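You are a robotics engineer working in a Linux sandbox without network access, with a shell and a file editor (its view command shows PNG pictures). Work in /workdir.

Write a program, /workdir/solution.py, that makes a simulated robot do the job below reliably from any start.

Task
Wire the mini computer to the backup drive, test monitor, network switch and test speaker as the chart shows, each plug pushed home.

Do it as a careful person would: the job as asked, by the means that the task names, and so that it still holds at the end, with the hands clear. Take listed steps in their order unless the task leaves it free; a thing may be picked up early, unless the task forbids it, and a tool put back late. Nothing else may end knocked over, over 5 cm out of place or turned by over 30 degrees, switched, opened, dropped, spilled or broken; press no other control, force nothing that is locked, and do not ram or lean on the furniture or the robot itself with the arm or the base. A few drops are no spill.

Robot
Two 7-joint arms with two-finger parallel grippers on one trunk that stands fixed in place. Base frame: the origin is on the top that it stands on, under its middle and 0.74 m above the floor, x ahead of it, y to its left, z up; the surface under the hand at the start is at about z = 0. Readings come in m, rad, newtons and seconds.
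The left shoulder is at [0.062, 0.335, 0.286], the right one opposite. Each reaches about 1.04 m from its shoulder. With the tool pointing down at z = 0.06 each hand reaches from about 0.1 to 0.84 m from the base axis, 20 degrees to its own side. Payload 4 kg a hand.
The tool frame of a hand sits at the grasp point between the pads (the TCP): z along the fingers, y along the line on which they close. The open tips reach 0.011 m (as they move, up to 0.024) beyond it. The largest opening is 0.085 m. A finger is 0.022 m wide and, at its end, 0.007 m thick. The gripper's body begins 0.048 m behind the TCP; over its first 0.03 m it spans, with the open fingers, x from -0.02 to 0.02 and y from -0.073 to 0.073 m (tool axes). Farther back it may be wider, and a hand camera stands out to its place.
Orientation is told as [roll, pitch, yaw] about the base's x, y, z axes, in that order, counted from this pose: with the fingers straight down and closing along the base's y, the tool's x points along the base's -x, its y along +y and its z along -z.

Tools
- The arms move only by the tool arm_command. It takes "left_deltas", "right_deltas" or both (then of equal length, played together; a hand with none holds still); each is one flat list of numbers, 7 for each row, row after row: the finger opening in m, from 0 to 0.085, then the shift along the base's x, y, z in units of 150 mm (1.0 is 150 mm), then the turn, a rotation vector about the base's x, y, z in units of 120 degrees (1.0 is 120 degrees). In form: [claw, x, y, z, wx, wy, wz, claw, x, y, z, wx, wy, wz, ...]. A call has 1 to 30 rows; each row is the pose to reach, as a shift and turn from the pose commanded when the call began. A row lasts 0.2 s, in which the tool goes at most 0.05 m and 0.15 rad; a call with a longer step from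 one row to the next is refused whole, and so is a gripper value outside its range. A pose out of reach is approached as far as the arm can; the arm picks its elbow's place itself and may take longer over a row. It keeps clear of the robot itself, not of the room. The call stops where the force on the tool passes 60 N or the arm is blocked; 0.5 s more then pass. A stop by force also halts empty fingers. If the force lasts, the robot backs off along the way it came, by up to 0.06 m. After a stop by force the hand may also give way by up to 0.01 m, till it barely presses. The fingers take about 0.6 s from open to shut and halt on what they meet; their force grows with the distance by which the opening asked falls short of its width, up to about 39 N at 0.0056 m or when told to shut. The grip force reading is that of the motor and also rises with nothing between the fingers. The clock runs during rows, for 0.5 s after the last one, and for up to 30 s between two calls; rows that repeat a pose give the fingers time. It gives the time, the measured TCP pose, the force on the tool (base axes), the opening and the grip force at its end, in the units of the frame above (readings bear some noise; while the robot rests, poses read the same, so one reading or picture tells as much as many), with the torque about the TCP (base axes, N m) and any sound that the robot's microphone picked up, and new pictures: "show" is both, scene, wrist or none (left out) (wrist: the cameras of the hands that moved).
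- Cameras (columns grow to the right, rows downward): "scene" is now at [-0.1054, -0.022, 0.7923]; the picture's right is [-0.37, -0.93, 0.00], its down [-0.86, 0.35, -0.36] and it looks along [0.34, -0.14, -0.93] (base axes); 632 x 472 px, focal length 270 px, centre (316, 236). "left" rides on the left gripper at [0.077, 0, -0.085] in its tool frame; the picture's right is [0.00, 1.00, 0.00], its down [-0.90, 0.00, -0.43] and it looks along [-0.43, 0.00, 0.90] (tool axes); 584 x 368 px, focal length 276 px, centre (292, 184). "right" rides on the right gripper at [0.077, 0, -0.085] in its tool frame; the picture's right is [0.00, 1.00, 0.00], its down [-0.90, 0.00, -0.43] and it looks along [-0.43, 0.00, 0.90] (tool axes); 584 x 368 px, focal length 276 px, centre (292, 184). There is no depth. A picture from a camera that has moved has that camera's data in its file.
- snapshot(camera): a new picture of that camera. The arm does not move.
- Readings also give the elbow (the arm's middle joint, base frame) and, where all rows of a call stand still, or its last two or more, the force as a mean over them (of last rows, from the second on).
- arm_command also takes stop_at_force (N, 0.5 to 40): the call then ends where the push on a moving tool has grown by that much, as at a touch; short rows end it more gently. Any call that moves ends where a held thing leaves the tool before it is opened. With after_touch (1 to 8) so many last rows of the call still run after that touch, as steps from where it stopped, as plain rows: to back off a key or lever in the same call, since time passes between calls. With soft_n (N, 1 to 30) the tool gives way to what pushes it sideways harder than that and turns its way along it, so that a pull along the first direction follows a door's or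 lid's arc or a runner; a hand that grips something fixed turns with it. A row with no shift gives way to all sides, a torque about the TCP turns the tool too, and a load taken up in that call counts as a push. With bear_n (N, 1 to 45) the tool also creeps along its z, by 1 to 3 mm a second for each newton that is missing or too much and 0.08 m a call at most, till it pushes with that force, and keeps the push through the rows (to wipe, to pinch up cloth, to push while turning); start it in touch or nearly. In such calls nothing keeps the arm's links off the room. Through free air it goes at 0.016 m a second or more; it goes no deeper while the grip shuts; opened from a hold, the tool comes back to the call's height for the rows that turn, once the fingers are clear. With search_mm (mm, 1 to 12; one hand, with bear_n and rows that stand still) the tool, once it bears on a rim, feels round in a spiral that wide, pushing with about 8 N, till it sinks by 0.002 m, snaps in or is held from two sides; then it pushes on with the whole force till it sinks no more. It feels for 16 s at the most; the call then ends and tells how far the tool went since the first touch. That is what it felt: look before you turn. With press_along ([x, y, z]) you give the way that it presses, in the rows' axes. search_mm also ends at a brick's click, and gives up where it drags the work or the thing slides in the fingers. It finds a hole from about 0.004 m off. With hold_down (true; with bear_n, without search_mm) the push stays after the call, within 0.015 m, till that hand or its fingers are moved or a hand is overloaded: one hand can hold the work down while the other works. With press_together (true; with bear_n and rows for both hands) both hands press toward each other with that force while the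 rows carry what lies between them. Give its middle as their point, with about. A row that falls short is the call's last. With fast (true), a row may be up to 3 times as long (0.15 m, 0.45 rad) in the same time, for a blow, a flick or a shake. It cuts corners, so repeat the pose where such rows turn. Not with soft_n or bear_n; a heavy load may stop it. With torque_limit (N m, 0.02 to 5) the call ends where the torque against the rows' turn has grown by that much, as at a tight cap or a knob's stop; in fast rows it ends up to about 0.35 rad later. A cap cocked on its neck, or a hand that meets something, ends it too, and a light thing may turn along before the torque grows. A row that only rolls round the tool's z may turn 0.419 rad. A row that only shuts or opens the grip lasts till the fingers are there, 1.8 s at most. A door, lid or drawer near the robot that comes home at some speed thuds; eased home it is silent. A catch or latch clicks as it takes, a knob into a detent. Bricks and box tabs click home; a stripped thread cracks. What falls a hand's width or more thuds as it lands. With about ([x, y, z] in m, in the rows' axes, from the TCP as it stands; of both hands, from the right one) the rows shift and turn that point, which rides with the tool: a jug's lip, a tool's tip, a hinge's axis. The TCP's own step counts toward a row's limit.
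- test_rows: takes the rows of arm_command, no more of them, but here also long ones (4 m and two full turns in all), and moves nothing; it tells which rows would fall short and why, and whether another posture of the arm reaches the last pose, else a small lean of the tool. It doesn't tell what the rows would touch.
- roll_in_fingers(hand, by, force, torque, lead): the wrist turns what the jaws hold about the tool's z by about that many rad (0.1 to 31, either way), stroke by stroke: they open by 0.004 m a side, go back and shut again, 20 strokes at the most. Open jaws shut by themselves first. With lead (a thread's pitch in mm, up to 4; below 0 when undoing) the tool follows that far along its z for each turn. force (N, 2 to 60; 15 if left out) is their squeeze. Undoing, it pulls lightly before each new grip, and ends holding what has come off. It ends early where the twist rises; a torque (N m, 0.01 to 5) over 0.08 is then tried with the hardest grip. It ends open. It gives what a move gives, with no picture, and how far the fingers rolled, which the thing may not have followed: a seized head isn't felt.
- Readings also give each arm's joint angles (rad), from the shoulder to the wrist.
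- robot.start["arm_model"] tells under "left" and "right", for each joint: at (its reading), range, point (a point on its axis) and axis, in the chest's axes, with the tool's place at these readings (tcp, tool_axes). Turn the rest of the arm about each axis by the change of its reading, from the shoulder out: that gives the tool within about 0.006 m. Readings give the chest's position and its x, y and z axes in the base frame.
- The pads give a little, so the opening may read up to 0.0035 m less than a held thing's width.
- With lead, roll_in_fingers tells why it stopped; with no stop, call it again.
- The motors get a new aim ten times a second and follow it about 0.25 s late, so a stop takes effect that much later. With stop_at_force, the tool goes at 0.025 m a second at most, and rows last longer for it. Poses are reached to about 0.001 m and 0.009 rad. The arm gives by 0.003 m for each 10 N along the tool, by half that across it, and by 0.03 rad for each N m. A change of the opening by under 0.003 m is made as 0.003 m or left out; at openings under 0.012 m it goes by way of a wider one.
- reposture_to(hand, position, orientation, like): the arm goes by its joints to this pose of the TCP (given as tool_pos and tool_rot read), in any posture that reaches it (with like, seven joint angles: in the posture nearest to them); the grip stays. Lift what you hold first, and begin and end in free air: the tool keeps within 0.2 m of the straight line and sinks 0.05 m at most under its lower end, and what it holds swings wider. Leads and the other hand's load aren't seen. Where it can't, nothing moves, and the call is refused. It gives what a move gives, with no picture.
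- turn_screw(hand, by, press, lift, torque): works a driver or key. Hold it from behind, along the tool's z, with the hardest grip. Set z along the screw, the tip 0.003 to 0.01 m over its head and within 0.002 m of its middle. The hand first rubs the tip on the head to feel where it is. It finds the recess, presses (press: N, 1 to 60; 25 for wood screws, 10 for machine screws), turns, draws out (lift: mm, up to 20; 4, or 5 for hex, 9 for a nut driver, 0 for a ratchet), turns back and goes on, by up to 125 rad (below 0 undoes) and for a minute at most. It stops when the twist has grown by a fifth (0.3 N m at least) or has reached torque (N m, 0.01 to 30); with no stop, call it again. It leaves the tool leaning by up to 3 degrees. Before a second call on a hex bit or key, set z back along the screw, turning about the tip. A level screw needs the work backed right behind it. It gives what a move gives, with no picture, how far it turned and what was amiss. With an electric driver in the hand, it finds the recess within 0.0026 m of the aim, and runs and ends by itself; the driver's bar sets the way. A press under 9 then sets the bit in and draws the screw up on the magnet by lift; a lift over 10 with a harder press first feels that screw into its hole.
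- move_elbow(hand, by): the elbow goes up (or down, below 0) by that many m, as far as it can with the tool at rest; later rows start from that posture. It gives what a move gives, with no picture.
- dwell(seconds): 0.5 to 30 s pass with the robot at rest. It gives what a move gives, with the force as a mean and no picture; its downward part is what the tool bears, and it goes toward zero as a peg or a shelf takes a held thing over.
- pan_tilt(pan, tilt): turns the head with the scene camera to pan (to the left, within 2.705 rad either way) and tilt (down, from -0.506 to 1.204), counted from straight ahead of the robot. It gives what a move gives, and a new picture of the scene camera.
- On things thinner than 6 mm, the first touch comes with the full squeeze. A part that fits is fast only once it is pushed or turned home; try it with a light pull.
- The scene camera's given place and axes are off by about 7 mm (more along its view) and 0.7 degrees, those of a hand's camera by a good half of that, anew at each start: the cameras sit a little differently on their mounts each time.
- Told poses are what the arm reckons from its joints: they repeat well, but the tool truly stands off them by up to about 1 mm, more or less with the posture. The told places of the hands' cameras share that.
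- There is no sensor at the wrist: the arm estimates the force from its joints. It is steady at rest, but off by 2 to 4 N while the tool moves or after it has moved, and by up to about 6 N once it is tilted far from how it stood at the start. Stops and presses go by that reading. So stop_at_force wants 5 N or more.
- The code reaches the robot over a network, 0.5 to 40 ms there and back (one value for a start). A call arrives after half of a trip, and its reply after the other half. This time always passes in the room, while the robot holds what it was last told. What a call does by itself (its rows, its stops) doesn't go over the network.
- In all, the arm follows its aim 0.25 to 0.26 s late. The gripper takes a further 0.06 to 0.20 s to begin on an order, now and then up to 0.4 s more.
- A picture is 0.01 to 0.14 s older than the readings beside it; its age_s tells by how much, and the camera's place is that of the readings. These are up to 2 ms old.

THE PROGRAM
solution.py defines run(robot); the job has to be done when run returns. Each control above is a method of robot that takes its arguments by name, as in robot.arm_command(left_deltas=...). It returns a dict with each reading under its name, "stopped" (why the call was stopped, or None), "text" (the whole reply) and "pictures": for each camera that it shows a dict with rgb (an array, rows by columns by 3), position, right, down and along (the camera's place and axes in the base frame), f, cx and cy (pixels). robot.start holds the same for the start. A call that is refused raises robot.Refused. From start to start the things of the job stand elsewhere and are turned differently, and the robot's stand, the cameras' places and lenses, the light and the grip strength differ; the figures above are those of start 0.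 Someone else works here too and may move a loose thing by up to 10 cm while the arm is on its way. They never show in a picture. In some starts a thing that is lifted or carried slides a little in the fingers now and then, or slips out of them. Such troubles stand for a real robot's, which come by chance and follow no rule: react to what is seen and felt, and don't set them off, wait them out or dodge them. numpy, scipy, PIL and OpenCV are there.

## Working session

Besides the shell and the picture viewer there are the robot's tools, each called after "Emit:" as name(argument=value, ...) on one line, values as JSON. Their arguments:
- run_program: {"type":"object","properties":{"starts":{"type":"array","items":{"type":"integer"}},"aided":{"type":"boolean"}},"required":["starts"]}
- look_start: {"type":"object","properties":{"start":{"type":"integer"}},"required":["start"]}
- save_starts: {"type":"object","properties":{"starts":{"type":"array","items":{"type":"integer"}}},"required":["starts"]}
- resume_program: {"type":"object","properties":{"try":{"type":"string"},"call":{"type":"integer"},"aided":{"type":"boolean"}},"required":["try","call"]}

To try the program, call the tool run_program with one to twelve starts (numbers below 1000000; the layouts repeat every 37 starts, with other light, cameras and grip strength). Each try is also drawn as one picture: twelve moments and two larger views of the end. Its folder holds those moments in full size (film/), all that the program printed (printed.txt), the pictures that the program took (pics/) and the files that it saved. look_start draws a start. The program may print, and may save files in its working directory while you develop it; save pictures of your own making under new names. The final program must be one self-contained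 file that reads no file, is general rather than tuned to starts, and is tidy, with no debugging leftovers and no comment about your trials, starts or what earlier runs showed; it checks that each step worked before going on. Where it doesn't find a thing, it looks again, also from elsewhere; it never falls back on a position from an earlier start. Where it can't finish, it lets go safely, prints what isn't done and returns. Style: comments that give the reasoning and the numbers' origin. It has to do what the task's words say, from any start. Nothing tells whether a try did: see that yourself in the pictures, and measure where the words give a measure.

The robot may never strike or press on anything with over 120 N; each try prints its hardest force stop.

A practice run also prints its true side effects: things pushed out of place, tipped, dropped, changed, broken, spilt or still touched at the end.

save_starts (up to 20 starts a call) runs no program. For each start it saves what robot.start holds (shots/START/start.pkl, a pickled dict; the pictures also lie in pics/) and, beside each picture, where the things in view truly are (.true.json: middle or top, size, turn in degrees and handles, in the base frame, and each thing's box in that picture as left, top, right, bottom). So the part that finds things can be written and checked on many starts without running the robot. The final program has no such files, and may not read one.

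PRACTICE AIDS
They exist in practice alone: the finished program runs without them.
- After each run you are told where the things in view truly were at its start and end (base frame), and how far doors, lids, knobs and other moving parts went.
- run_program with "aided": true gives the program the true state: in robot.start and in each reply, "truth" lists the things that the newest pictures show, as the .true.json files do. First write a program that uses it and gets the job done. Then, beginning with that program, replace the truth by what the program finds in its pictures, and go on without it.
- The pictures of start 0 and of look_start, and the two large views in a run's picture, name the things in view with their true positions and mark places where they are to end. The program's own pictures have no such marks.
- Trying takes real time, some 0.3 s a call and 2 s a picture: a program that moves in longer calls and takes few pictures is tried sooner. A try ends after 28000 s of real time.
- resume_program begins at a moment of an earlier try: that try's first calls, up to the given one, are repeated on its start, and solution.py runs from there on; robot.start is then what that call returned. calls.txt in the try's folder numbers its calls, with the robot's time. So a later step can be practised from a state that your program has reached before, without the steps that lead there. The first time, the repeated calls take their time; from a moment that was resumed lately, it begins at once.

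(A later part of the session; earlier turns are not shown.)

```bash
cd /workdir && cat src/10_geometry.py src/20_arm.py src/30_facts.py src/40_camera.py
```

```text
import collections
import contextlib
import copy
import functools
import itertools

import cv2
import numpy as np
from scipy import ndimage, optimize, spatial
from scipy.spatial.transform import Rotation

inv = np.linalg.inv


class Setback(Exception):
    """A step did not work; the caller looks again and tries anew."""


# ---------------------------------------------------------------- geometry
# Lengths are in m, angles in degrees, poses are 4 x 4 matrices. A plug's frame
# sits in the middle of its body's front, x along the tip and z up. A socket's
# frame is that of a plug pushed home in it. A device's frame lies on the table
# under the middle of its front, x into the device.

def pose(x=0.0, y=0.0, z=0.0, yaw=0.0, lean=0.0, roll=0.0):
    """Positive lean lifts the x axis, so that a hanging hand points ahead."""
    result = np.eye(4)
    result[:3, :3] = Rotation.from_euler("ZXY", [yaw, roll, -lean], degrees=True).as_matrix()
    result[:3, 3] = x, y, z
    return result


DOWN = np.diag([-1.0, 1.0, -1.0, 1.0])  # the tool's axes with the fingers straight down


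def place(frame, points):
    return np.asarray(points) @ frame[:3, :3].T + frame[:3, 3]


def heading(frame):
    return np.degrees(np.arctan2(frame[1, 0], frame[0, 0]))


def pitch(frame):
    return np.degrees(np.arcsin(frame[2, 0]))


def distance(a, b):
    return np.linalg.norm(a[:3, 3] - b[:3, 3])


def turn_between(a, b):
    return Rotation.from_matrix(b[:3, :3] @ a[:3, :3].T).as_rotvec()


def at_height(frame, z):
    result = frame.copy()
    result[2, 3] = z
    return result


def through(stops, step, turn_step=0.13):
    """Poses on straight lines through the stops, at most step (m) and turn_step (rad) apart."""
    way = stops[:1]
    for a, b in zip(stops, stops[1:]):
        turn = turn_between(a, b)
        count = int(max(distance(a, b) / step, np.linalg.norm(turn) / turn_step)) + 1
        shares = np.arange(1, count + 1)[:, None] / count
        poses = np.tile(np.eye(4), (count, 1, 1))
        poses[:, :3, :3] = Rotation.from_rotvec(shares * turn).as_matrix() @ a[:3, :3]
        poses[:, :3, 3] = a[:3, 3] + shares * (b[:3, 3] - a[:3, 3])
        way += list(poses)
    return way


def box(xs, ys, zs):
    return np.array(list(itertools.product(xs, ys, zs)))


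def minimize(cost, steps, tolerance):
    """The values near zero at which cost is least, and that cost; steps are the first ones tried."""
    simplex = np.r_[np.zeros((1, len(steps))), np.diag(steps)]
    fit = optimize.minimize(cost, simplex[0], method="Nelder-Mead",
                            options={"initial_simplex": simplex, "xatol": tolerance, "fatol": 1e-3})
    return fit.x, fit.fun


# -------------------------------------------------------------------- arms
# Link lengths, shoulder and joint ranges as robot.start["arm_model"] gives them.
UPPER_ARM, FOREARM, WRIST_TO_TCP = 0.421, 0.3143, 0.3095
SHOULDER = np.array([0.06, 0.33, 0.286])
JOINT_RANGE = np.array([3.05, 2.2, 3.05, np.inf, 3.05, 2.04, 3.05])
WRIST_REACH = 0.248, 0.725     # from the shoulder: elbow folded, elbow straight
SWIVELS = np.radians(np.arange(-70, 71, 5))
MIRROR = {"left": 1, "right": -1}
OPEN = 0.085
FINGERTIP = 0.024              # how far the nearly shut fingers reach beyond the TCP


def spare_reach(side, tools):
    """How far the wrist is inside the shell that it can reach, for a tool pose or an array of them."""
    reach = np.linalg.norm(tools[..., :3, 3] - WRIST_TO_TCP * tools[..., :3, 2] - SHOULDER * [1, MIRROR[side], 1], axis=-1)
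    return np.minimum(reach - WRIST_REACH[0], WRIST_REACH[1] - reach)


def arm_points(side, tool):
    """The shoulder, the elbow at each swivel round the line from there to the wrist, and the wrist."""
    shoulder = SHOULDER * [1, MIRROR[side], 1]
    wrist = tool[:3, 3] - WRIST_TO_TCP * tool[:3, 2]
    reach = np.linalg.norm(wrist - shoulder)
    axis = (wrist - shoulder) / reach
    sideways = np.array([-axis[1], axis[0], 0]) / np.hypot(*axis[:2])
    outward = np.outer(np.cos(SWIVELS), np.cross(axis, sideways)) + np.outer(np.sin(SWIVELS), sideways)
    along = min((UPPER_ARM ** 2 - FOREARM ** 2 + reach ** 2) / (2 * reach), UPPER_ARM)
    return shoulder, shoulder + along * axis + np.sqrt(UPPER_ARM ** 2 - along ** 2) * outward, wrist


def postures(side, tool):
    """Joint angles that reach a tool pose, and a cost for each set of them.

    There are four sets for each swivel: shoulder and wrist each bent this way or that.
    """
    mirror = MIRROR[side]
    shoulder, elbow, wrist = arm_points(side, tool)
    upper, fore = (elbow - shoulder) / UPPER_ARM, (wrist - elbow) / FOREARM
    hinge = np.cross(upper, fore)
    hinge /= np.linalg.norm(hinge, axis=1)[:, None]

    def link(direction):
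        return Rotation.from_matrix(np.stack([np.cross(hinge, direction), hinge, direction], axis=2))

    def both_ways(angles):
        return angles, angles * [1, -1, 1] - np.pi * np.sign(angles) * [1, 0, 1]

    flange = Rotation.from_matrix(tool[:3, :3] * [-1, -1, 1])
    shoulders = both_ways(link(upper).as_euler("ZYZ"))
    wrists = both_ways((link(fore).inv() * flange).as_euler("ZYZ"))
    bend = np.arccos((upper * fore).sum(1))
    joints = np.vstack([np.c_[s, bend, w] for s in shoulders for w in wrists])
    joints *= [-mirror, 1, mirror, 1, mirror, 1, mirror]
    margin = (JOINT_RANGE - np.abs(joints)).min(1)
    # Best is an upright elbow, an untwisted arm, and room to every limit.
    cost = np.tile(4 * SWIVELS ** 2, 4) + 0.05 * (joints[:, 2] ** 2 + joints[:, 4] ** 2)
    cost += 20 * np.clip(0.45 - margin, 0, None) ** 2 + 2 * np.exp(-spare_reach(side, tool) / 0.012)
    # A wall may stand close by on the left: the elbow keeps to its shoulder's line or the hand's.
    by_wall = np.tile(elbow[:, 1] > max(SHOULDER[1] + 0.03, tool[1, 3] + 0.05), 4)
    allowed = (margin > 0.1) & ~by_wall
    return joints[allowed], cost[allowed]


def route(hand, stops):
    """The cost of going straight from stop to stop, and the posture to begin in.

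    The last joint cannot turn through the back of its range, so the first
    posture decides whether the rest of the way can be gone.
    """
    way = through(stops, 0.05, 0.25)
    if spare_reach(hand.side, np.array(way)).min() < 0:
        return np.inf, hand.joints
    later, total = postures(hand.side, way[-1])
    for tool in way[-2::-1]:
        joints, cost = postures(hand.side, tool)
        jump = np.abs(joints[:, None] - later[None]).max(2)
        cost += (total + np.where(jump < 0.8, 2 * jump ** 2, np.inf)).min(1, initial=np.inf)
        later, total = joints[cost < np.inf], cost[cost < np.inf]
    total = total / len(way) + 0.03 * np.abs(later - hand.joints).max(1)
    # Bending the wrist the other way would swing the hand too wide.
    return min(((cost, joints) for cost, joints in zip(total, later) if joints[5] > 0),
               key=lambda option: option[0], default=(np.inf, hand.joints))


def hull(opening):
    """Points on the outside of a hand, in its tool frame."""
    half = opening / 2
    sections = [  # from z, to z, least x, most x, half width
        (FINGERTIP, -0.01, -0.011, 0.011, half + 0.009),
        (-0.01, -0.02, -0.0135, 0.0135, half + 0.02),
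        (-0.02, -0.078, -0.02, 0.02, 0.06 + half / 3),
        (-0.081, -0.3, -0.056, 0.056, 0.056),       # the base and the wrist, as felt against an edge
        (-0.07, -0.11, 0.05, 0.1, 0.045)]           # the camera
    return np.array([point for z0, z1, x0, x1, y in sections for point in itertools.product(
        (x0, x1), np.linspace(-y, y, 5), np.linspace(z0, z1, int((z0 - z1) / 0.012) + 2))])


class Hand:
    """One arm, with its readings and the pose that it was last told."""

    def __init__(self, robot, side):
        self.robot, self.side = robot, side
        self.mount = None    # the camera in the tool frame, once it has been measured
        self._read(robot.start)
        self.told, self.told_opening = self.at, OPEN

    def _read(self, reply):
        self.reply = reply
        self.at = np.eye(4)
        self.at[:3, :3] = Rotation.from_euler("xyz", reply[self.side + "_tool_rot"]).as_matrix() @ DOWN[:3, :3]
        self.at[:3, 3] = reply[self.side + "_tool_pos"]
        self.force = np.array(reply[self.side + "_ft_force"])
        self.opening = reply[self.side + "_opening"]
        self.joints = np.array(reply[self.side + "_joint angles"])

    def _rows(self, way):
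        return {self.side + "_deltas": [float(value) for tool in way for value in (
            self.told_opening, *(tool[:3, 3] - self.told[:3, 3]) / 0.15,
            *turn_between(self.told, tool) / np.radians(120))]}

    def move(self, *stops, opening=None, step=0.04, rest=0, look=False, **guard):
        """Goes straight through the stops and rests for some rows; tells whether it arrived."""
        if opening is not None:
            self.told_opening = min(opening, OPEN)
        stops = [self.told, *stops]
        way = through(stops, step)[1:] + stops[-1:] * rest
        for first in range(0, len(way), 30):
            part = way[first:first + 30]
            show = {"show": "wrist"} if look and first + 30 >= len(way) else {}
            self._read(self.robot.arm_command(**self._rows(part), **show, **guard))
            if self.reply["stopped"] or "out of reach" in self.reply["text"]:
                self.told = self.at    # the robot, too, goes on from where it got
                return False
            self.told = part[-1]
        return True

    def go(self, *stops, **options):
        if not self.move(*stops, **options):
            raise Setback(f"the {self.side} arm was stopped on its way")

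    def reposture(self, tool, joints):
        """Goes to a pose in free air, in the posture nearest to these joint angles."""
        angles = Rotation.from_matrix((tool @ DOWN)[:3, :3]).as_euler("xyz")
        try:
            self._read(self.robot.reposture_to(hand=self.side, position=tool[:3, 3].tolist(),
                                               orientation=angles.tolist(), like=joints.tolist()))
            self.told = self.at if self.reply["stopped"] else tool
        except self.robot.Refused:
            self.go(tool)       # in the present posture, then


# ------------------------------------------------------ the things of the job
# Sizes as measured in close pictures of the hand cameras.
Lead = collections.namedtuple("Lead", "width height tip tip_width tip_height")
LEADS = {"white": Lead(0.017, 0.011, 0.009, 0.012, 0.0045),
         "red": Lead(0.021, 0.012, 0.009, 0.014, 0.0045),
         "yellow": Lead(0.014, 0.013, 0.013, 0.0117, 0.008),
         "green": Lead(0.011, 0.011, 0.014, 0.0035, 0.0035)}
BODY = 0.030            # length of every plug's body
SOCKET_HEIGHT, LABEL_HEIGHT, NAME_HEIGHT = 0.036, 0.052, 0.011

# A socket: its lead, its place to the left of the front's middle, its label's type size.
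Socket = collections.namedtuple("Socket", "lead left type_size")
# A device: the name on its front with its type size, +1 for light print and -1 for dark,
# its sockets by label, and its solid parts as (front, back, width, top).
Device = collections.namedtuple("Device", "name type_size ink sockets boxes")
DEVICES = {
    "computer": Device("MINI COMPUTER", 0.0107, -1, {
        "USB 1": Socket("white", 0.094, 0.0091), "USB 2": Socket("white", 0.062, 0.0091),
        "VIDEO": Socket("red", 0.022, 0.0086), "OUT": Socket("green", -0.018, 0.0108),
        "MIC": Socket("green", -0.050, 0.0108), "LAN": Socket("yellow", -0.088, 0.0108)},
        [(0, 0.12, 0.232, 0.064)]),
    "drive": Device("BACKUP DRIVE", 0.0077, 1, {"USB": Socket("white", 0, 0.0108)},
                    [(0, 0.12, 0.072, 0.11)]),
    "monitor": Device("TEST MONITOR", 0.0108, 1, {"VIDEO": Socket("red", 0, 0.0086)},
                      [(0, 0.12, 0.164, 0.062), (0.07, 0.12, 0.2, 0.202)]),
    "switch": Device("NETWORK SWITCH", 0.0093, 1, {
        str(n + 1): Socket("yellow", 0.048 - 0.032 * n, 0.0108) for n in range(4)},
        [(0, 0.12, 0.132, 0.062)]),
    "speaker": Device("TEST SPEAKER", 0.0102, 1, {"IN": Socket("green", 0, 0.0108)},
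                      [(0, 0.12, 0.092, 0.15)])}


class End(collections.namedtuple("End", "device label")):
    """A socket that is to take one end of a lead."""

    @property
    def colour(self):
        return DEVICES[self.device].sockets[self.label].lead


# ----------------------------------------------------------------- pictures
CAMERA_PLACE = np.array([0.077, 0.0, -0.085])   # in the tool frame
CAMERA_AXIS = np.array([-0.43, 0.0, 0.903])


def blur(image, sigma):
    return cv2.GaussianBlur(image, (0, 0), sigma)


def nudge(values):
    """The small motion given by three shifts and a rotation vector."""
    result = np.eye(4)
    result[:3, :3] = Rotation.from_rotvec(values[3:]).as_matrix()
    result[:3, 3] = values[:3]
    return result


class View:
    """The picture that a hand has just taken, and where its camera was."""

    def __init__(self, hand):
        picture = hand.reply["pictures"][hand.side]
        self.tool = hand.at
        if hand.mount is None:
            self.camera = np.eye(4)
            self.camera[:3] = np.c_[picture["right"], picture["down"], picture["along"], picture["position"]]
        else:
            self.camera = self.tool @ hand.mount
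        # A pixel's middle lies half a pixel beyond its index.
        self.lens = np.array([[picture["f"], 0, picture["cx"] - 0.5],
                              [0, picture["f"], picture["cy"] - 0.5], [0, 0, 1]])
        self.rgb = np.asarray(picture["rgb"], np.float32)
        self.grey = self.rgb.mean(2)
        self.free = np.ones_like(self.grey)     # 0 where the hand hides the scene
        half = hand.opening / 2
        tip = FINGERTIP - 0.013 * (hand.opening / OPEN) ** 2.7    # the fingers shorten as they open
        pad = [(0.011, half, tip), (0.011, half + 0.008, tip), (0.011, half, tip - 0.04),
               (0.011, half + 0.013, tip - 0.02), (0.011, half + 0.013, tip - 0.04)]
        inner_link = [(0.0195, half + y, tip - 0.041) for y in (0.002, 0.013)] + [
            (0.0195, y, -0.078) for y in (0.006, 0.022)]
        outer_link = [(0.0135, half + 0.002, tip - 0.036), (0.007, half + 0.036, tip - 0.047),
                      (0.007, 0.067 + half / 6, -0.075), (0.007, 0.02, -0.078)]
        for part, side in itertools.product((pad, inner_link, outer_link), (1, -1)):
            self.hide(place(self.tool, np.r_[part, np.multiply(part, [-1, 1, 1])] * [1, side, 1]))

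    def hide(self, corners):
        """Marks what lies behind the convex solid with these corners, with a pixel to spare."""
        outline = cv2.convexHull(np.round(self.pixels(corners)).astype(np.int32))
        cv2.fillConvexPoly(self.free, outline, 0)
        cv2.polylines(self.free, [outline], True, 0, 2)

    def pixels(self, points):
        seen = place(inv(self.camera), points) @ self.lens.T
        return seen[..., :2] / np.maximum(seen[..., 2:], 0.005)

    def flatten(self, image, frame, corner, right, down, shape):
        """A plane seen square on: its first pixel and its pixel steps are given in a frame."""
        plane = (inv(self.camera) @ frame)[:3] @ np.c_[[*right, 0], [*down, 0], [*corner, 1]]
        return cv2.warpPerspective(image, self.lens @ plane, (shape[1], shape[0]),
                                   flags=cv2.INTER_LINEAR | cv2.WARP_INVERSE_MAP)


def sample(image, pixels):
    flat = pixels.astype(np.float32).reshape(-1, pixels.shape[-2], 2)
    return cv2.remap(image, flat, None, cv2.INTER_LINEAR).reshape(pixels.shape[:-1] + image.shape[2:])


def pad_edges():
    """Points on edges of the wide open pads, the edges' directions, and the way to the background."""
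    edges = [((-0.0104, 0.0426, -0.022), (-0.0104, 0.0426, 0.005), (-1, -1, 0), 16),
             ((-0.005, 0.0426, 0.011), (0.005, 0.0426, 0.011), (0, -1, 0), 12),
             ((0.0097, 0.0438, 0.0097), (0.0097, 0.049, 0.0097), (0, 0, 1), 6)]
    rows = [np.array([point, np.subtract(b, a), out]) * [1, side, 1]
            for side in (1, -1) for a, b, out, count in edges for point in np.linspace(a, b, count)]
    return np.transpose(rows, (1, 0, 2))


def fit_mount(views):
    """The camera's pose in the tool frame, from the black pads against the table, or None.

    The told place is off by up to 9 mm, more than a socket forgives. Fitted to the
    pads, the camera is right just where the plugs are held. In the mean of
    several views the pads stay sharp and what lies behind them fades.
    """
    points, along, out = pad_edges()
    told, lens = inv(views[0].tool) @ views[0].camera, views[0].lens
    shade = np.mean([view.grey for view in views], axis=0)

    def pixels(error, spots=points):
        seen = place(inv(told @ nudge(error)), spots) @ lens.T
        return seen[:, :2] / seen[:, 2:]

    error = np.zeros(6)
    normal = (pixels(error, points + 0.01 * along) - pixels(error))[:, ::-1] * [1, -1]
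    normal *= np.sign(((pixels(error, points + 0.001 * out) - pixels(error)) * normal).sum(1))[:, None]
    normal /= np.linalg.norm(normal, axis=1)[:, None]

    def rise(image, at, span):
        return sample(image, at + span * normal) - sample(image, at - span * normal)

    # First a search over the whole range of the mount, then a fit to the edges themselves.
    shifts = np.array(list(itertools.product(np.arange(-0.014, 0.0141, 0.001), repeat=3)))
    seen = (place(inv(told), points) - shifts[:, None]) @ lens.T
    error[:3] = shifts[rise(np.log(shade + 10), seen[..., :2] / seen[..., 2:], 2.0).sum(1).argmax()]
    for reach in (4, 3, 3):
        steps = np.arange(-reach, reach, 0.1)[:, None]
        slope = rise(shade, pixels(error) + steps[..., None] * normal, 0.7)
        weight = np.clip(slope - 0.6 * slope.max(0), 0, None) + 1e-9
        edge = pixels(error) + normal * ((weight * steps).sum(0) / weight.sum(0))[:, None]
        # Edges scatter by 0.2 pixel; the mount's turn is known to about 0.005 rad.
        fit = optimize.least_squares(
            lambda e: np.r_[((pixels(e) - edge) * normal).sum(1) / 0.2, e[3:] / 0.005],
            error, x_scale=0.001, loss="cauchy")
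        error = fit.x
    return told @ nudge(error) if np.mean(np.abs(fit.fun) < 2) > 0.85 else None
```

```bash
cd /workdir && cat src/45_print.py src/50_plugs.py src/60_bench.py
```

```text
# ------------------------------------------------------------ reading print
# Widths of bold sans-serif letters, in type sizes; digits are 0.556 wide.
LETTER_WIDTHS = {letter: width for letters, width in [
    ("ABCDHKNRU", 0.722), ("EPSV", 0.667), ("FLT", 0.611), ("GO", 0.778), ("I ", 0.278),
    ("M", 0.833), ("W", 0.944), (":", 0.333)] for letter in letters}


@functools.lru_cache(None)
def letter_image(letter):
    """A letter drawn at a type size of 100 pixels: capitals are 69 high, with strokes of 14."""
    cell = np.zeros((100, round(100 * LETTER_WIDTHS.get(letter, 0.556))), np.uint8)
    if letter == ":":
        cell[34:48, 10:24] = cell[70:84, 10:24] = 1
    elif letter == "I":
        cell[15:84, 7:21] = 1
    elif letter == "1":
        cell[15:84, 24:38] = cell[73:84, 7:52] = 1
        cv2.line(cell, (29, 21), (10, 33), 1, 10)
    elif letter == "3":
        cv2.ellipse(cell, (27, 34), (17, 14), 0, -165, 100, 1, 12)
        cv2.ellipse(cell, (27, 63), (18, 15), 0, -100, 165, 1, 12)
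    elif letter != " ":
        thin = cv2.putText(np.zeros((200, 200), np.uint8), letter, (20, 160), cv2.FONT_HERSHEY_SIMPLEX, 5, 255, 3)
        x, y, width, height = cv2.boundingRect(thin)
        gap = 7 if letter in "ATVW" else 11
        strokes = cv2.resize(thin[y:y + height, x:x + width], (cell.shape[1] - 2 * gap, 58),
                             interpolation=cv2.INTER_AREA)
        cell[21:79, gap:-gap] = strokes > 60
        cell = cv2.dilate(cell, cv2.getStructuringElement(cv2.MORPH_ELLIPSE, (13, 11)))
    return cell.astype(np.float32)


def text_image(text):
    return np.hstack([letter_image(letter) for letter in text])


def stamp(canvas, image, column, row, scale):
    """Adds an image to the canvas, shrunk by scale and centred on a place between pixels."""
    middle = (np.array(image.shape[::-1]) - 1) / 2 + 100
    soft = blur(np.pad(image, 100), 0.45 / scale)
    canvas += cv2.warpAffine(soft, np.c_[np.eye(2) * scale, [column, row] - scale * middle], canvas.shape[::-1])


def detail(image, weight, sigma):
    """What stands out from its surroundings, going only by the weighted pixels."""
    return (image - blur(image * weight, sigma) / (blur(weight, sigma) + 1e-3)) * weight


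def read_choice(view, stem, endings):
    """Which of the endings follows the stem somewhere on a sheet in sight, or None if that is unclear."""
    # The hand's camera sees upright things upside down; doubled, the letters are 24 to 60 pixels in size.
    page = blur(cv2.resize(-view.grey[::-1, ::-1], None, fx=2, fy=2, interpolation=cv2.INTER_CUBIC), 1.5)

    def search(area, text, size):
        model = cv2.resize(text_image(text), None, fx=size / 100, fy=size / 100, interpolation=cv2.INTER_AREA)
        _, match, _, (column, row) = cv2.minMaxLoc(cv2.matchTemplate(area, blur(model, 1.7), cv2.TM_CCOEFF_NORMED))
        return match, size, column + model.shape[1], row

    match, size, right, top = max(search(page, stem + ending, size)
                                  for ending in endings for size in np.geomspace(24, 60, 30))
    # The endings alone tell more than whole lines, which are nearly alike.
    width, margin = max(text_image(ending).shape[1] for ending in endings) * size / 100, size / 4
    area = cv2.getRectSubPix(page, (int(width + 2 * margin), int(size + margin)), (right - width / 2, top + size / 2))
    (second, _), (best, ending) = sorted((search(area, ending, size)[0], ending) for ending in endings)[-2:]
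    return ending if match > 0.8 and best > max(0.7, second + 0.04) else None


# -------------------------------------------------------------- the devices
FRONT_TOP, FRONT_BOTTOM = 0.058, 0.004      # the strip of a front that bears print and sockets


@functools.lru_cache(None)
def front_image(name, grain):
    """The print and the sockets on a device's front, with pixels of that size."""
    device = DEVICES[name]
    columns = int((device.boxes[0][2] - 0.004) / grain / 2) * 2 + 1
    canvas = np.zeros((round((FRONT_TOP - FRONT_BOTTOM) / grain) + 1, columns), np.float32)

    def draw(image, left, height, pixel):
        stamp(canvas, image, columns // 2 - left / grain, (FRONT_TOP - height) / grain, pixel / grain)

    draw(device.ink * text_image(device.name), 0, NAME_HEIGHT, device.type_size / 100)
    y, x = np.abs(np.mgrid[-100:101, -100:101]) * 0.0001
    for label, socket in device.sockets.items():
        draw(device.ink * text_image(label), socket.left, LABEL_HEIGHT, socket.type_size / 100)
        # The hole is 0.3 mm wider all round than its plug, in a grey rim of 1.1 mm.
        lead = LEADS[socket.lead]
        outside = (np.hypot(x, y) - lead.tip_width / 2 if socket.lead == "green"
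                   else np.maximum(x - lead.tip_width / 2, y - lead.tip_height / 2))
        hole, rim = (-1.0, -0.1) if device.ink < 0 else (-0.2, 0.4)
        draw(np.select([outside < 0.0003, outside < 0.0014], [hole, rim]).astype(np.float32),
             socket.left, SOCKET_HEIGHT, 0.0001)
    return blur(canvas, 0.0005 / grain)


def front_match(view, name, frame):
    """How like the device's front the picture is if it stands there (1 at best), and the share in sight."""
    grain = 0.0005
    model = front_image(name, grain)
    plane = frame, (0, grain * (model.shape[1] // 2), FRONT_TOP), (0, -grain, 0), (0, 0, -grain), model.shape
    free = view.flatten(view.free, *plane)
    seen = view.flatten(view.grey, *plane)
    seen, expected = detail(seen, free, 5), detail(model, free, 5)
    # Levelling the contrast keeps a cable or a glint from outweighing the print.
    seen /= np.sqrt(blur(seen ** 2, 8) + 0.5 * (seen ** 2).sum() / (free.sum() + 1) + 1)
    expected /= np.sqrt(blur(expected ** 2, 8) + 0.01)
    match = (seen * expected).sum() / np.sqrt((seen ** 2).sum() * (expected ** 2).sum() + 1)
    return match, (free * np.abs(model)).sum() / np.abs(model).sum()


def fit_front(view, name, frame, left=0.0, trust=0.0):
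    """Refines a device's pose on the table; gives the pose, the match and the share in sight.

    It is turned about a point left of its middle; trust is what a degree of turn costs.
    """
    def moved(values):
        return frame @ pose(values[0] / 1000, left + values[1] / 1000, yaw=values[2]) @ pose(y=-left)

    values, _ = minimize(lambda v: trust * v[2] ** 2 - front_match(view, name, moved(v))[0], [1, 0.7, 1], 0.03)
    return moved(values), *front_match(view, name, moved(values))


def search_front(view, name, around, depth, width, turn, **prior):
    """Looks for a device within +- depth, width and turn of a pose; gives what fit_front gives."""
    grain = 0.001
    model = front_image(name, grain)
    model = model - blur(model, 2.5)
    model /= np.sqrt(blur(model ** 2, 4) + 0.01)
    seen = detail(view.grey, view.free, 2.5)
    seen /= np.sqrt(blur(seen ** 2, 4) + 30)
    slide = int(width / grain)
    shape = model.shape[0], model.shape[1] + 2 * slide
    found = []
    for yaw, ahead in itertools.product(np.linspace(-turn, turn, int(turn / 1.5) + 1),
                                        np.arange(-depth, depth + 1e-6, 0.002)):
        frame = around @ pose(ahead, yaw=yaw)
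        strip = view.flatten(seen, frame, (0, grain * (shape[1] // 2), FRONT_TOP), (0, -grain, 0),
                             (0, 0, -grain), shape)
        scores = cv2.matchTemplate(strip, model, cv2.TM_CCORR)[0]
        found.append((scores.max(), frame @ pose(y=grain * (slide - scores.argmax()))))
    found.sort(key=lambda item: -item[0])
    distinct = []
    for _, frame in found:
        if len(distinct) < 3 and all(distance(frame, other) > 0.006 for other in distinct):
            distinct.append(frame)
    return max((fit_front(view, name, frame, **prior) for frame in distinct), key=lambda fit: fit[1] * fit[2] ** 0.5)


# ---------------------------------------------------------------- the plugs
def body_corners(colour):
    lead = LEADS[colour]
    return box((-BODY, 0), (-lead.width / 2, lead.width / 2), (-lead.height / 2, lead.height / 2))


def colour_maps(view):
    """For each lead, how much each pixel has its colour, from 0 to 1."""
    soft = blur(view.rgb, 0.6)
    # Nearly all that is in sight is grey, which tells the camera's colour cast.
    cast = np.median((soft / (soft.mean(2, keepdims=True) + 1))[view.grey > np.median(view.grey)], axis=0)
    red, green, blue = np.moveaxis(soft / cast, 2, 0)
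    brightest = np.maximum.reduce([red, green, blue]) + 8
    # White shows only against the table next to it, which lies in the same shadow.
    table = cv2.medianBlur(np.where(view.free > 0, view.grey, np.median(view.grey)).astype(np.uint8), 91)
    strengths = {"red": ((red - green - np.abs(green - blue)) / brightest, 0.4),
                 "yellow": ((np.minimum(red, green) - blue) / brightest, 0.35),
                 "green": ((green - np.maximum(red, blue)) / brightest, 0.3),
                 "white": (np.minimum.reduce([red, green, blue]) / (table + 5.0) - 1, 0.25)}
    # Scaled to the strongest pixel near by, but to no less than a weak plug, an edge lies at 0.5.
    return {colour: (view.free * np.clip(strength / np.maximum(
        0.9 * cv2.dilate(strength, np.ones((9, 9))), weak), 0, 1)).astype(np.float32)
        for colour, (strength, weak) in strengths.items()}


def root_corners():
    """The cone, 8 mm thick at the body and 5 mm at its end, in which the cable leaves a plug."""
    turns = np.linspace(0, 2 * np.pi, 8, endpoint=False)
    return np.array([(x, radius * np.cos(turn), radius * np.sin(turn))
                     for x, radius in ((-BODY, 0.004), (-BODY - 0.012, 0.0025)) for turn in turns])


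def beyond_outline(corners, pixels):
    """How far pixels lie outside the convex outline round these corners; below 0 inside it."""
    outline = cv2.convexHull(corners.astype(np.float32))[:, 0]
    sides = np.roll(outline, -1, axis=0) - outline
    normals = sides[:, ::-1] * [1, -1] / np.linalg.norm(sides, axis=1)[:, None]
    return (pixels @ normals.T - (outline * normals).sum(1)).max(-1)


def plug_match(view, share, colour, frame):
    """How well a patch of colour fills a plug's outline there and stops at it: 1 at best."""
    corners = body_corners(colour)
    if colour == "white":      # only its top is lighter than the table
        corners = corners[corners[:, 2] > 0]
    body, root = view.pixels(place(frame, corners)), view.pixels(place(frame, root_corners()))
    low, high = np.r_[body, root].min(0).astype(int) - 6, np.r_[body, root].max(0).astype(int) + 7
    grid = np.dstack(np.meshgrid(np.arange(low[0], high[0]), np.arange(low[1], high[1])))
    outside = np.minimum(beyond_outline(body, grid), beyond_outline(root, grid))
    inner = np.clip(0.5 - outside / 1.5, 0, 1)
    around = np.clip(5 - outside, 0, 1) - inner
    # Where the rim is out of sight, the patch may well go on.
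    seen = sample(share, grid)
    spilt = seen + 1 - sample(view.free, grid)
    return (seen * inner).sum() / inner.sum() - (spilt * around).sum() / around.sum()


def fit_lying(view, share, colour, frame):
    """Refines the pose of a plug that lies on the table; gives the pose and the match."""
    def moved(values):
        return frame @ pose(values[0] / 1000 - BODY / 2, values[1] / 1000, yaw=values[2]) @ pose(BODY / 2)

    values, cost = minimize(lambda v: -plug_match(view, share, colour, moved(v)), [1.5, 1.5, 5], 0.1)
    return moved(values), -cost


@functools.lru_cache(None)
def body_from_above(colour, yaw):
    """Weights on a 1 mm grid: for a plug's body, against what is round it."""
    rows, columns = np.mgrid[-24:25, -24:25] * 0.001
    along, across, _ = np.moveaxis(place(pose(yaw=-yaw), np.dstack([columns, rows, 0 * rows])), 2, 0)
    outside = np.maximum(np.abs(along) - BODY / 2, np.abs(across) - LEADS[colour].width / 2)
    body, around = outside < 0, (outside > 0.001) & (outside < 0.006)
    return (body / body.sum() - around / around.sum()).astype(np.float32)


def table_map(view, image, middle, z, reach):
    """A square of the level plane at height z on a 1 mm grid; columns go along x, rows along y."""
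    return view.flatten(image, middle, (-reach / 1000, -reach / 1000, z - middle[2, 3]),
                        (0.001, 0, 0), (0, 0.001, 0), (2 * reach + 1, 2 * reach + 1))


def cable_behind(view, share, frame):
    """How much of the first 25 mm behind a plug has its colour: that tells its rear from its tip."""
    spots = box(-BODY - np.linspace(0.004, 0.025, 8), np.linspace(-0.005, 0.005, 11), [0]).reshape(8, 11, 3)
    return sample(share, view.pixels(place(frame, spots))).max(1).mean()


def find_plugs(view, share, colour, around, reach):
    """The plugs of a colour that lie within reach (mm) of a place, as (pose, match), best first."""
    z = LEADS[colour].height / 2
    middle = pose(*around[:2, 3], z)
    flat = table_map(view, share, middle, 2 * z if colour == "white" else z, reach + 36)
    thick = blur(flat, 4)[36:-36, 36:-36]      # bodies stay strong in it, cables fade
    found = []
    while thick.max() > 0.55 and len(found) < 12:
        row, column = np.unravel_index(thick.argmax(), thick.shape)
        cv2.circle(thick, (int(column), int(row)), 16, 0, -1)
        patch = flat[row:row + 73, column:column + 73]
        yaws = range(-90, 90, 10)
        scores = np.array([cv2.matchTemplate(patch, body_from_above(colour, yaw), cv2.TM_CCORR) for yaw in yaws])
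        turn, dy, dx = np.unravel_index(scores.argmax(), scores.shape)
        guess = middle @ pose((column + dx - 12 - reach) / 1000, (row + dy - 12 - reach) / 1000,
                              yaw=yaws[turn]) @ pose(BODY / 2)
        ends = [fit_lying(view, share, colour, end) for end in (guess, guess @ pose(-BODY, yaw=180))]
        found.append(max(ends, key=lambda fit: fit[1] + 0.2 * cable_behind(view, share, fit[0])))
    plugs = []
    for frame, match in sorted(found, key=lambda item: -item[1]):
        centre = frame @ pose(-BODY / 2)
        if all(distance(centre, other @ pose(-BODY / 2)) > 0.012 for other, _ in plugs):
            plugs.append((frame, match))
    return plugs


def held_shift(view, colour, held):
    """How far a plug between the fingers lies ahead of its supposed pose in the tool frame.

    Three edges show: the body's upper front and lower rear edges as changes of
    colour, the latter only beside the cable, and the upper rear edge as a glint.
    """
    lead = LEADS[colour]
    slope = np.gradient(np.log(blur(view.rgb, 0.7) + 10), axis=0)
    change, glint = np.linalg.norm(slope, axis=2), -np.gradient(slope.mean(2), axis=0)
    shifts = np.arange(-0.02, 0.014, 0.00025)

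    def along_edge(image, x, side, across):
        points = box(shifts + x, np.multiply(across, lead.width), [side * lead.height / 2])
        pixels = view.pixels(place(view.tool @ held, points)).reshape(len(shifts), -1, 2)
        return blur(np.clip(sample(image, pixels).mean(1), 0, None), 4).ravel()

    middle = np.linspace(-0.3, 0.3, 7)
    match = np.cbrt(along_edge(change, -0.0007, 1, middle) * along_edge(glint, -BODY, 1, middle)
                    * along_edge(change, -BODY, -1, [-0.42, -0.38, -0.34, 0.34, 0.38, 0.42]))
    if match.max() < 0.03:      # a plug gives 0.045 or more
        raise Setback("the plug does not show between the fingers")
    return shifts[match.argmax()]
# ----------------------------------------------------- moving about the bench
SAFE_HEIGHT = 0.27   # the monitor is 0.2 high, and a change of posture may sink by 0.05
TOUCH = 14           # N: low moves stop at this, well above the 6 N by which the reading may err
PARKED = {"left": pose(0.42, 0.28, 0.38, yaw=35) @ DOWN, "right": pose(0.12, -0.85, 0.42, yaw=-45) @ DOWN}


@functools.lru_cache(None)
def robot_around(side):
    """Points along the middle of what a working hand must keep off: the bases, the head's post, the parked arm."""
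    other = "right" if side == "left" else "left"
    shoulder, elbows, wrist = arm_points(other, PARKED[other])
    lines = [((x, y, 0), (x, y, top)) for x, y, top in ((0.06, 0.33, 0.29), (0.06, -0.33, 0.29), (-0.02, 0, 0.8))]
    lines += itertools.pairwise([shoulder, elbows[len(elbows) // 2], wrist, PARKED[other][:3, 3]])
    return spatial.KDTree(np.concatenate([np.linspace(a, b, 30) for a, b in lines]))


def way_down(hand, tool):
    """From safe height, nearer to the arm's own side where it reaches well, down to a pose."""
    top = at_height(tool, max(SAFE_HEIGHT, tool[2, 3]))
    top[:2, 3] += 0.3 * ([0.32, 0.15 * MIRROR[hand.side]] - top[:2, 3])
    return [top, at_height(tool, max(0.16, tool[2, 3])), tool]


def cheapest(options, cost):
    """The (cost, option) with the least sum of its own penalty and cost(option); infinite if none will do."""
    best = np.inf, None
    for penalty, option in sorted(options, key=lambda item: item[0]):
        if penalty >= best[0]:
            break
        total = penalty + cost(option)
        if total < best[0]:
            best = total, option
    return best


class Bench:
    """The two hands, of which one works while the other stands aside, and the devices found."""

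    def __init__(self, robot):
        self.robot = robot
        self.hands = [Hand(robot, side) for side in MIRROR]
        self.devices = {}       # their poses by name
        self.seated = set()     # the ends whose plugs are in their sockets
        self.home = set()       # those of them that are pushed home
        self.parked = set()

    def socket(self, end):
        return self.devices[end.device] @ pose(0, DEVICES[end.device].sockets[end.label].left, SOCKET_HEIGHT)

    def solids(self):
        """What stands in a hand's way, as a frame on the table with front, back, width and top."""
        for name, frame in self.devices.items():
            for solid in DEVICES[name].boxes:
                yield frame, *solid
        for end in self.home:
            yield at_height(self.socket(end), 0), -BODY - 0.012, 0, LEADS[end.colour].width, SOCKET_HEIGHT + 0.007

    def in_solid(self, points, margin):
        for frame, front, back, width, top in self.solids():
            x, y, z = place(inv(frame), points).T
            if np.any((x > front - margin) & (x < back) & (np.abs(y) < width / 2 + margin) & (z < top + margin)):
                return True
        return False

    def collides(self, hand, stops, opening):
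        outside = hull(opening)
        points = np.concatenate([place(tool, outside) for tool in through(stops, 0.03, 0.2)])
        # The robot's parts are about 0.05 m in radius.
        return self.in_solid(points, 0.001) or robot_around(hand.side).query(points, distance_upper_bound=0.065)[0].min() < 1

    def cost(self, hand, stops, opening, in_touch=()):
        """How awkward it is to come down to the first stop and go on through the others."""
        stops = way_down(hand, stops[0]) + stops[1:]
        cost = route(hand, stops + list(in_touch))[0]
        if cost == np.inf or self.collides(hand, stops, opening):
            return np.inf
        return cost + 0.2 * (hand in self.parked)

    def rise(self, hand):
        if hand.told[2, 3] < SAFE_HEIGHT - 0.02:
            hand.move(*way_down(hand, hand.told)[1::-1])

    def park(self, hand):
        if hand not in self.parked:
            self.rise(hand)
            hand.reposture(PARKED[hand.side], route(hand, [PARKED[hand.side]])[1])
            self.parked.add(hand)

    def bring(self, hand, stops, opening):
        """Brings an empty hand to the first stop, in a posture that suits the others too, and looks."""
        for other in self.hands:
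            if other is not hand:
                self.park(other)
        self.parked.discard(hand)
        self.rise(hand)
        down = way_down(hand, stops[0])
        hand.reposture(down[0], route(hand, down + stops[1:])[1])
        hand.go(down[1], opening=opening)
        hand.go(down[2], rest=2, look=True, stop_at_force=TOUCH)
        return View(hand)

    def look_at(self, target, lean, depth):
        """A view with the target in its middle, that far from an open hand's camera."""
        middle = pose(*CAMERA_PLACE + depth * CAMERA_AXIS)
        options = [((less / 12) ** 2 + (roll / 20) ** 2,
                    (hand, [target @ pose(lean=lean - less, roll=roll) @ DOWN @ inv(middle)], OPEN))
                   for hand in self.hands for less in (0, 10, 20, 30) for roll in (0, -15, 15, -30, 30)]
        _, best = cheapest(options, lambda option: self.cost(*option))
        if best is None:
            raise Setback("no hand can look there")
        return self.bring(*best)

    def calibrate(self, hand):
        """Measures the camera's mount, with the hand leant back so that only the table is behind its pads."""
        views = []
        for x, y in itertools.product((0.24, 0.21, 0.27), (0.06, 0.10, 0.14)):
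            tool = pose(x, y * MIRROR[hand.side], 0.09, lean=-25) @ DOWN
            if views:
                hand.go(tool, rest=2, look=True)
            views.append(View(hand) if views else self.bring(hand, [tool], OPEN))
            hand.mount = fit_mount(views) if len(views) > 1 else None
            if hand.mount is not None:
                return
        raise Setback(f"the {hand.side} camera does not show the pads clearly")
```

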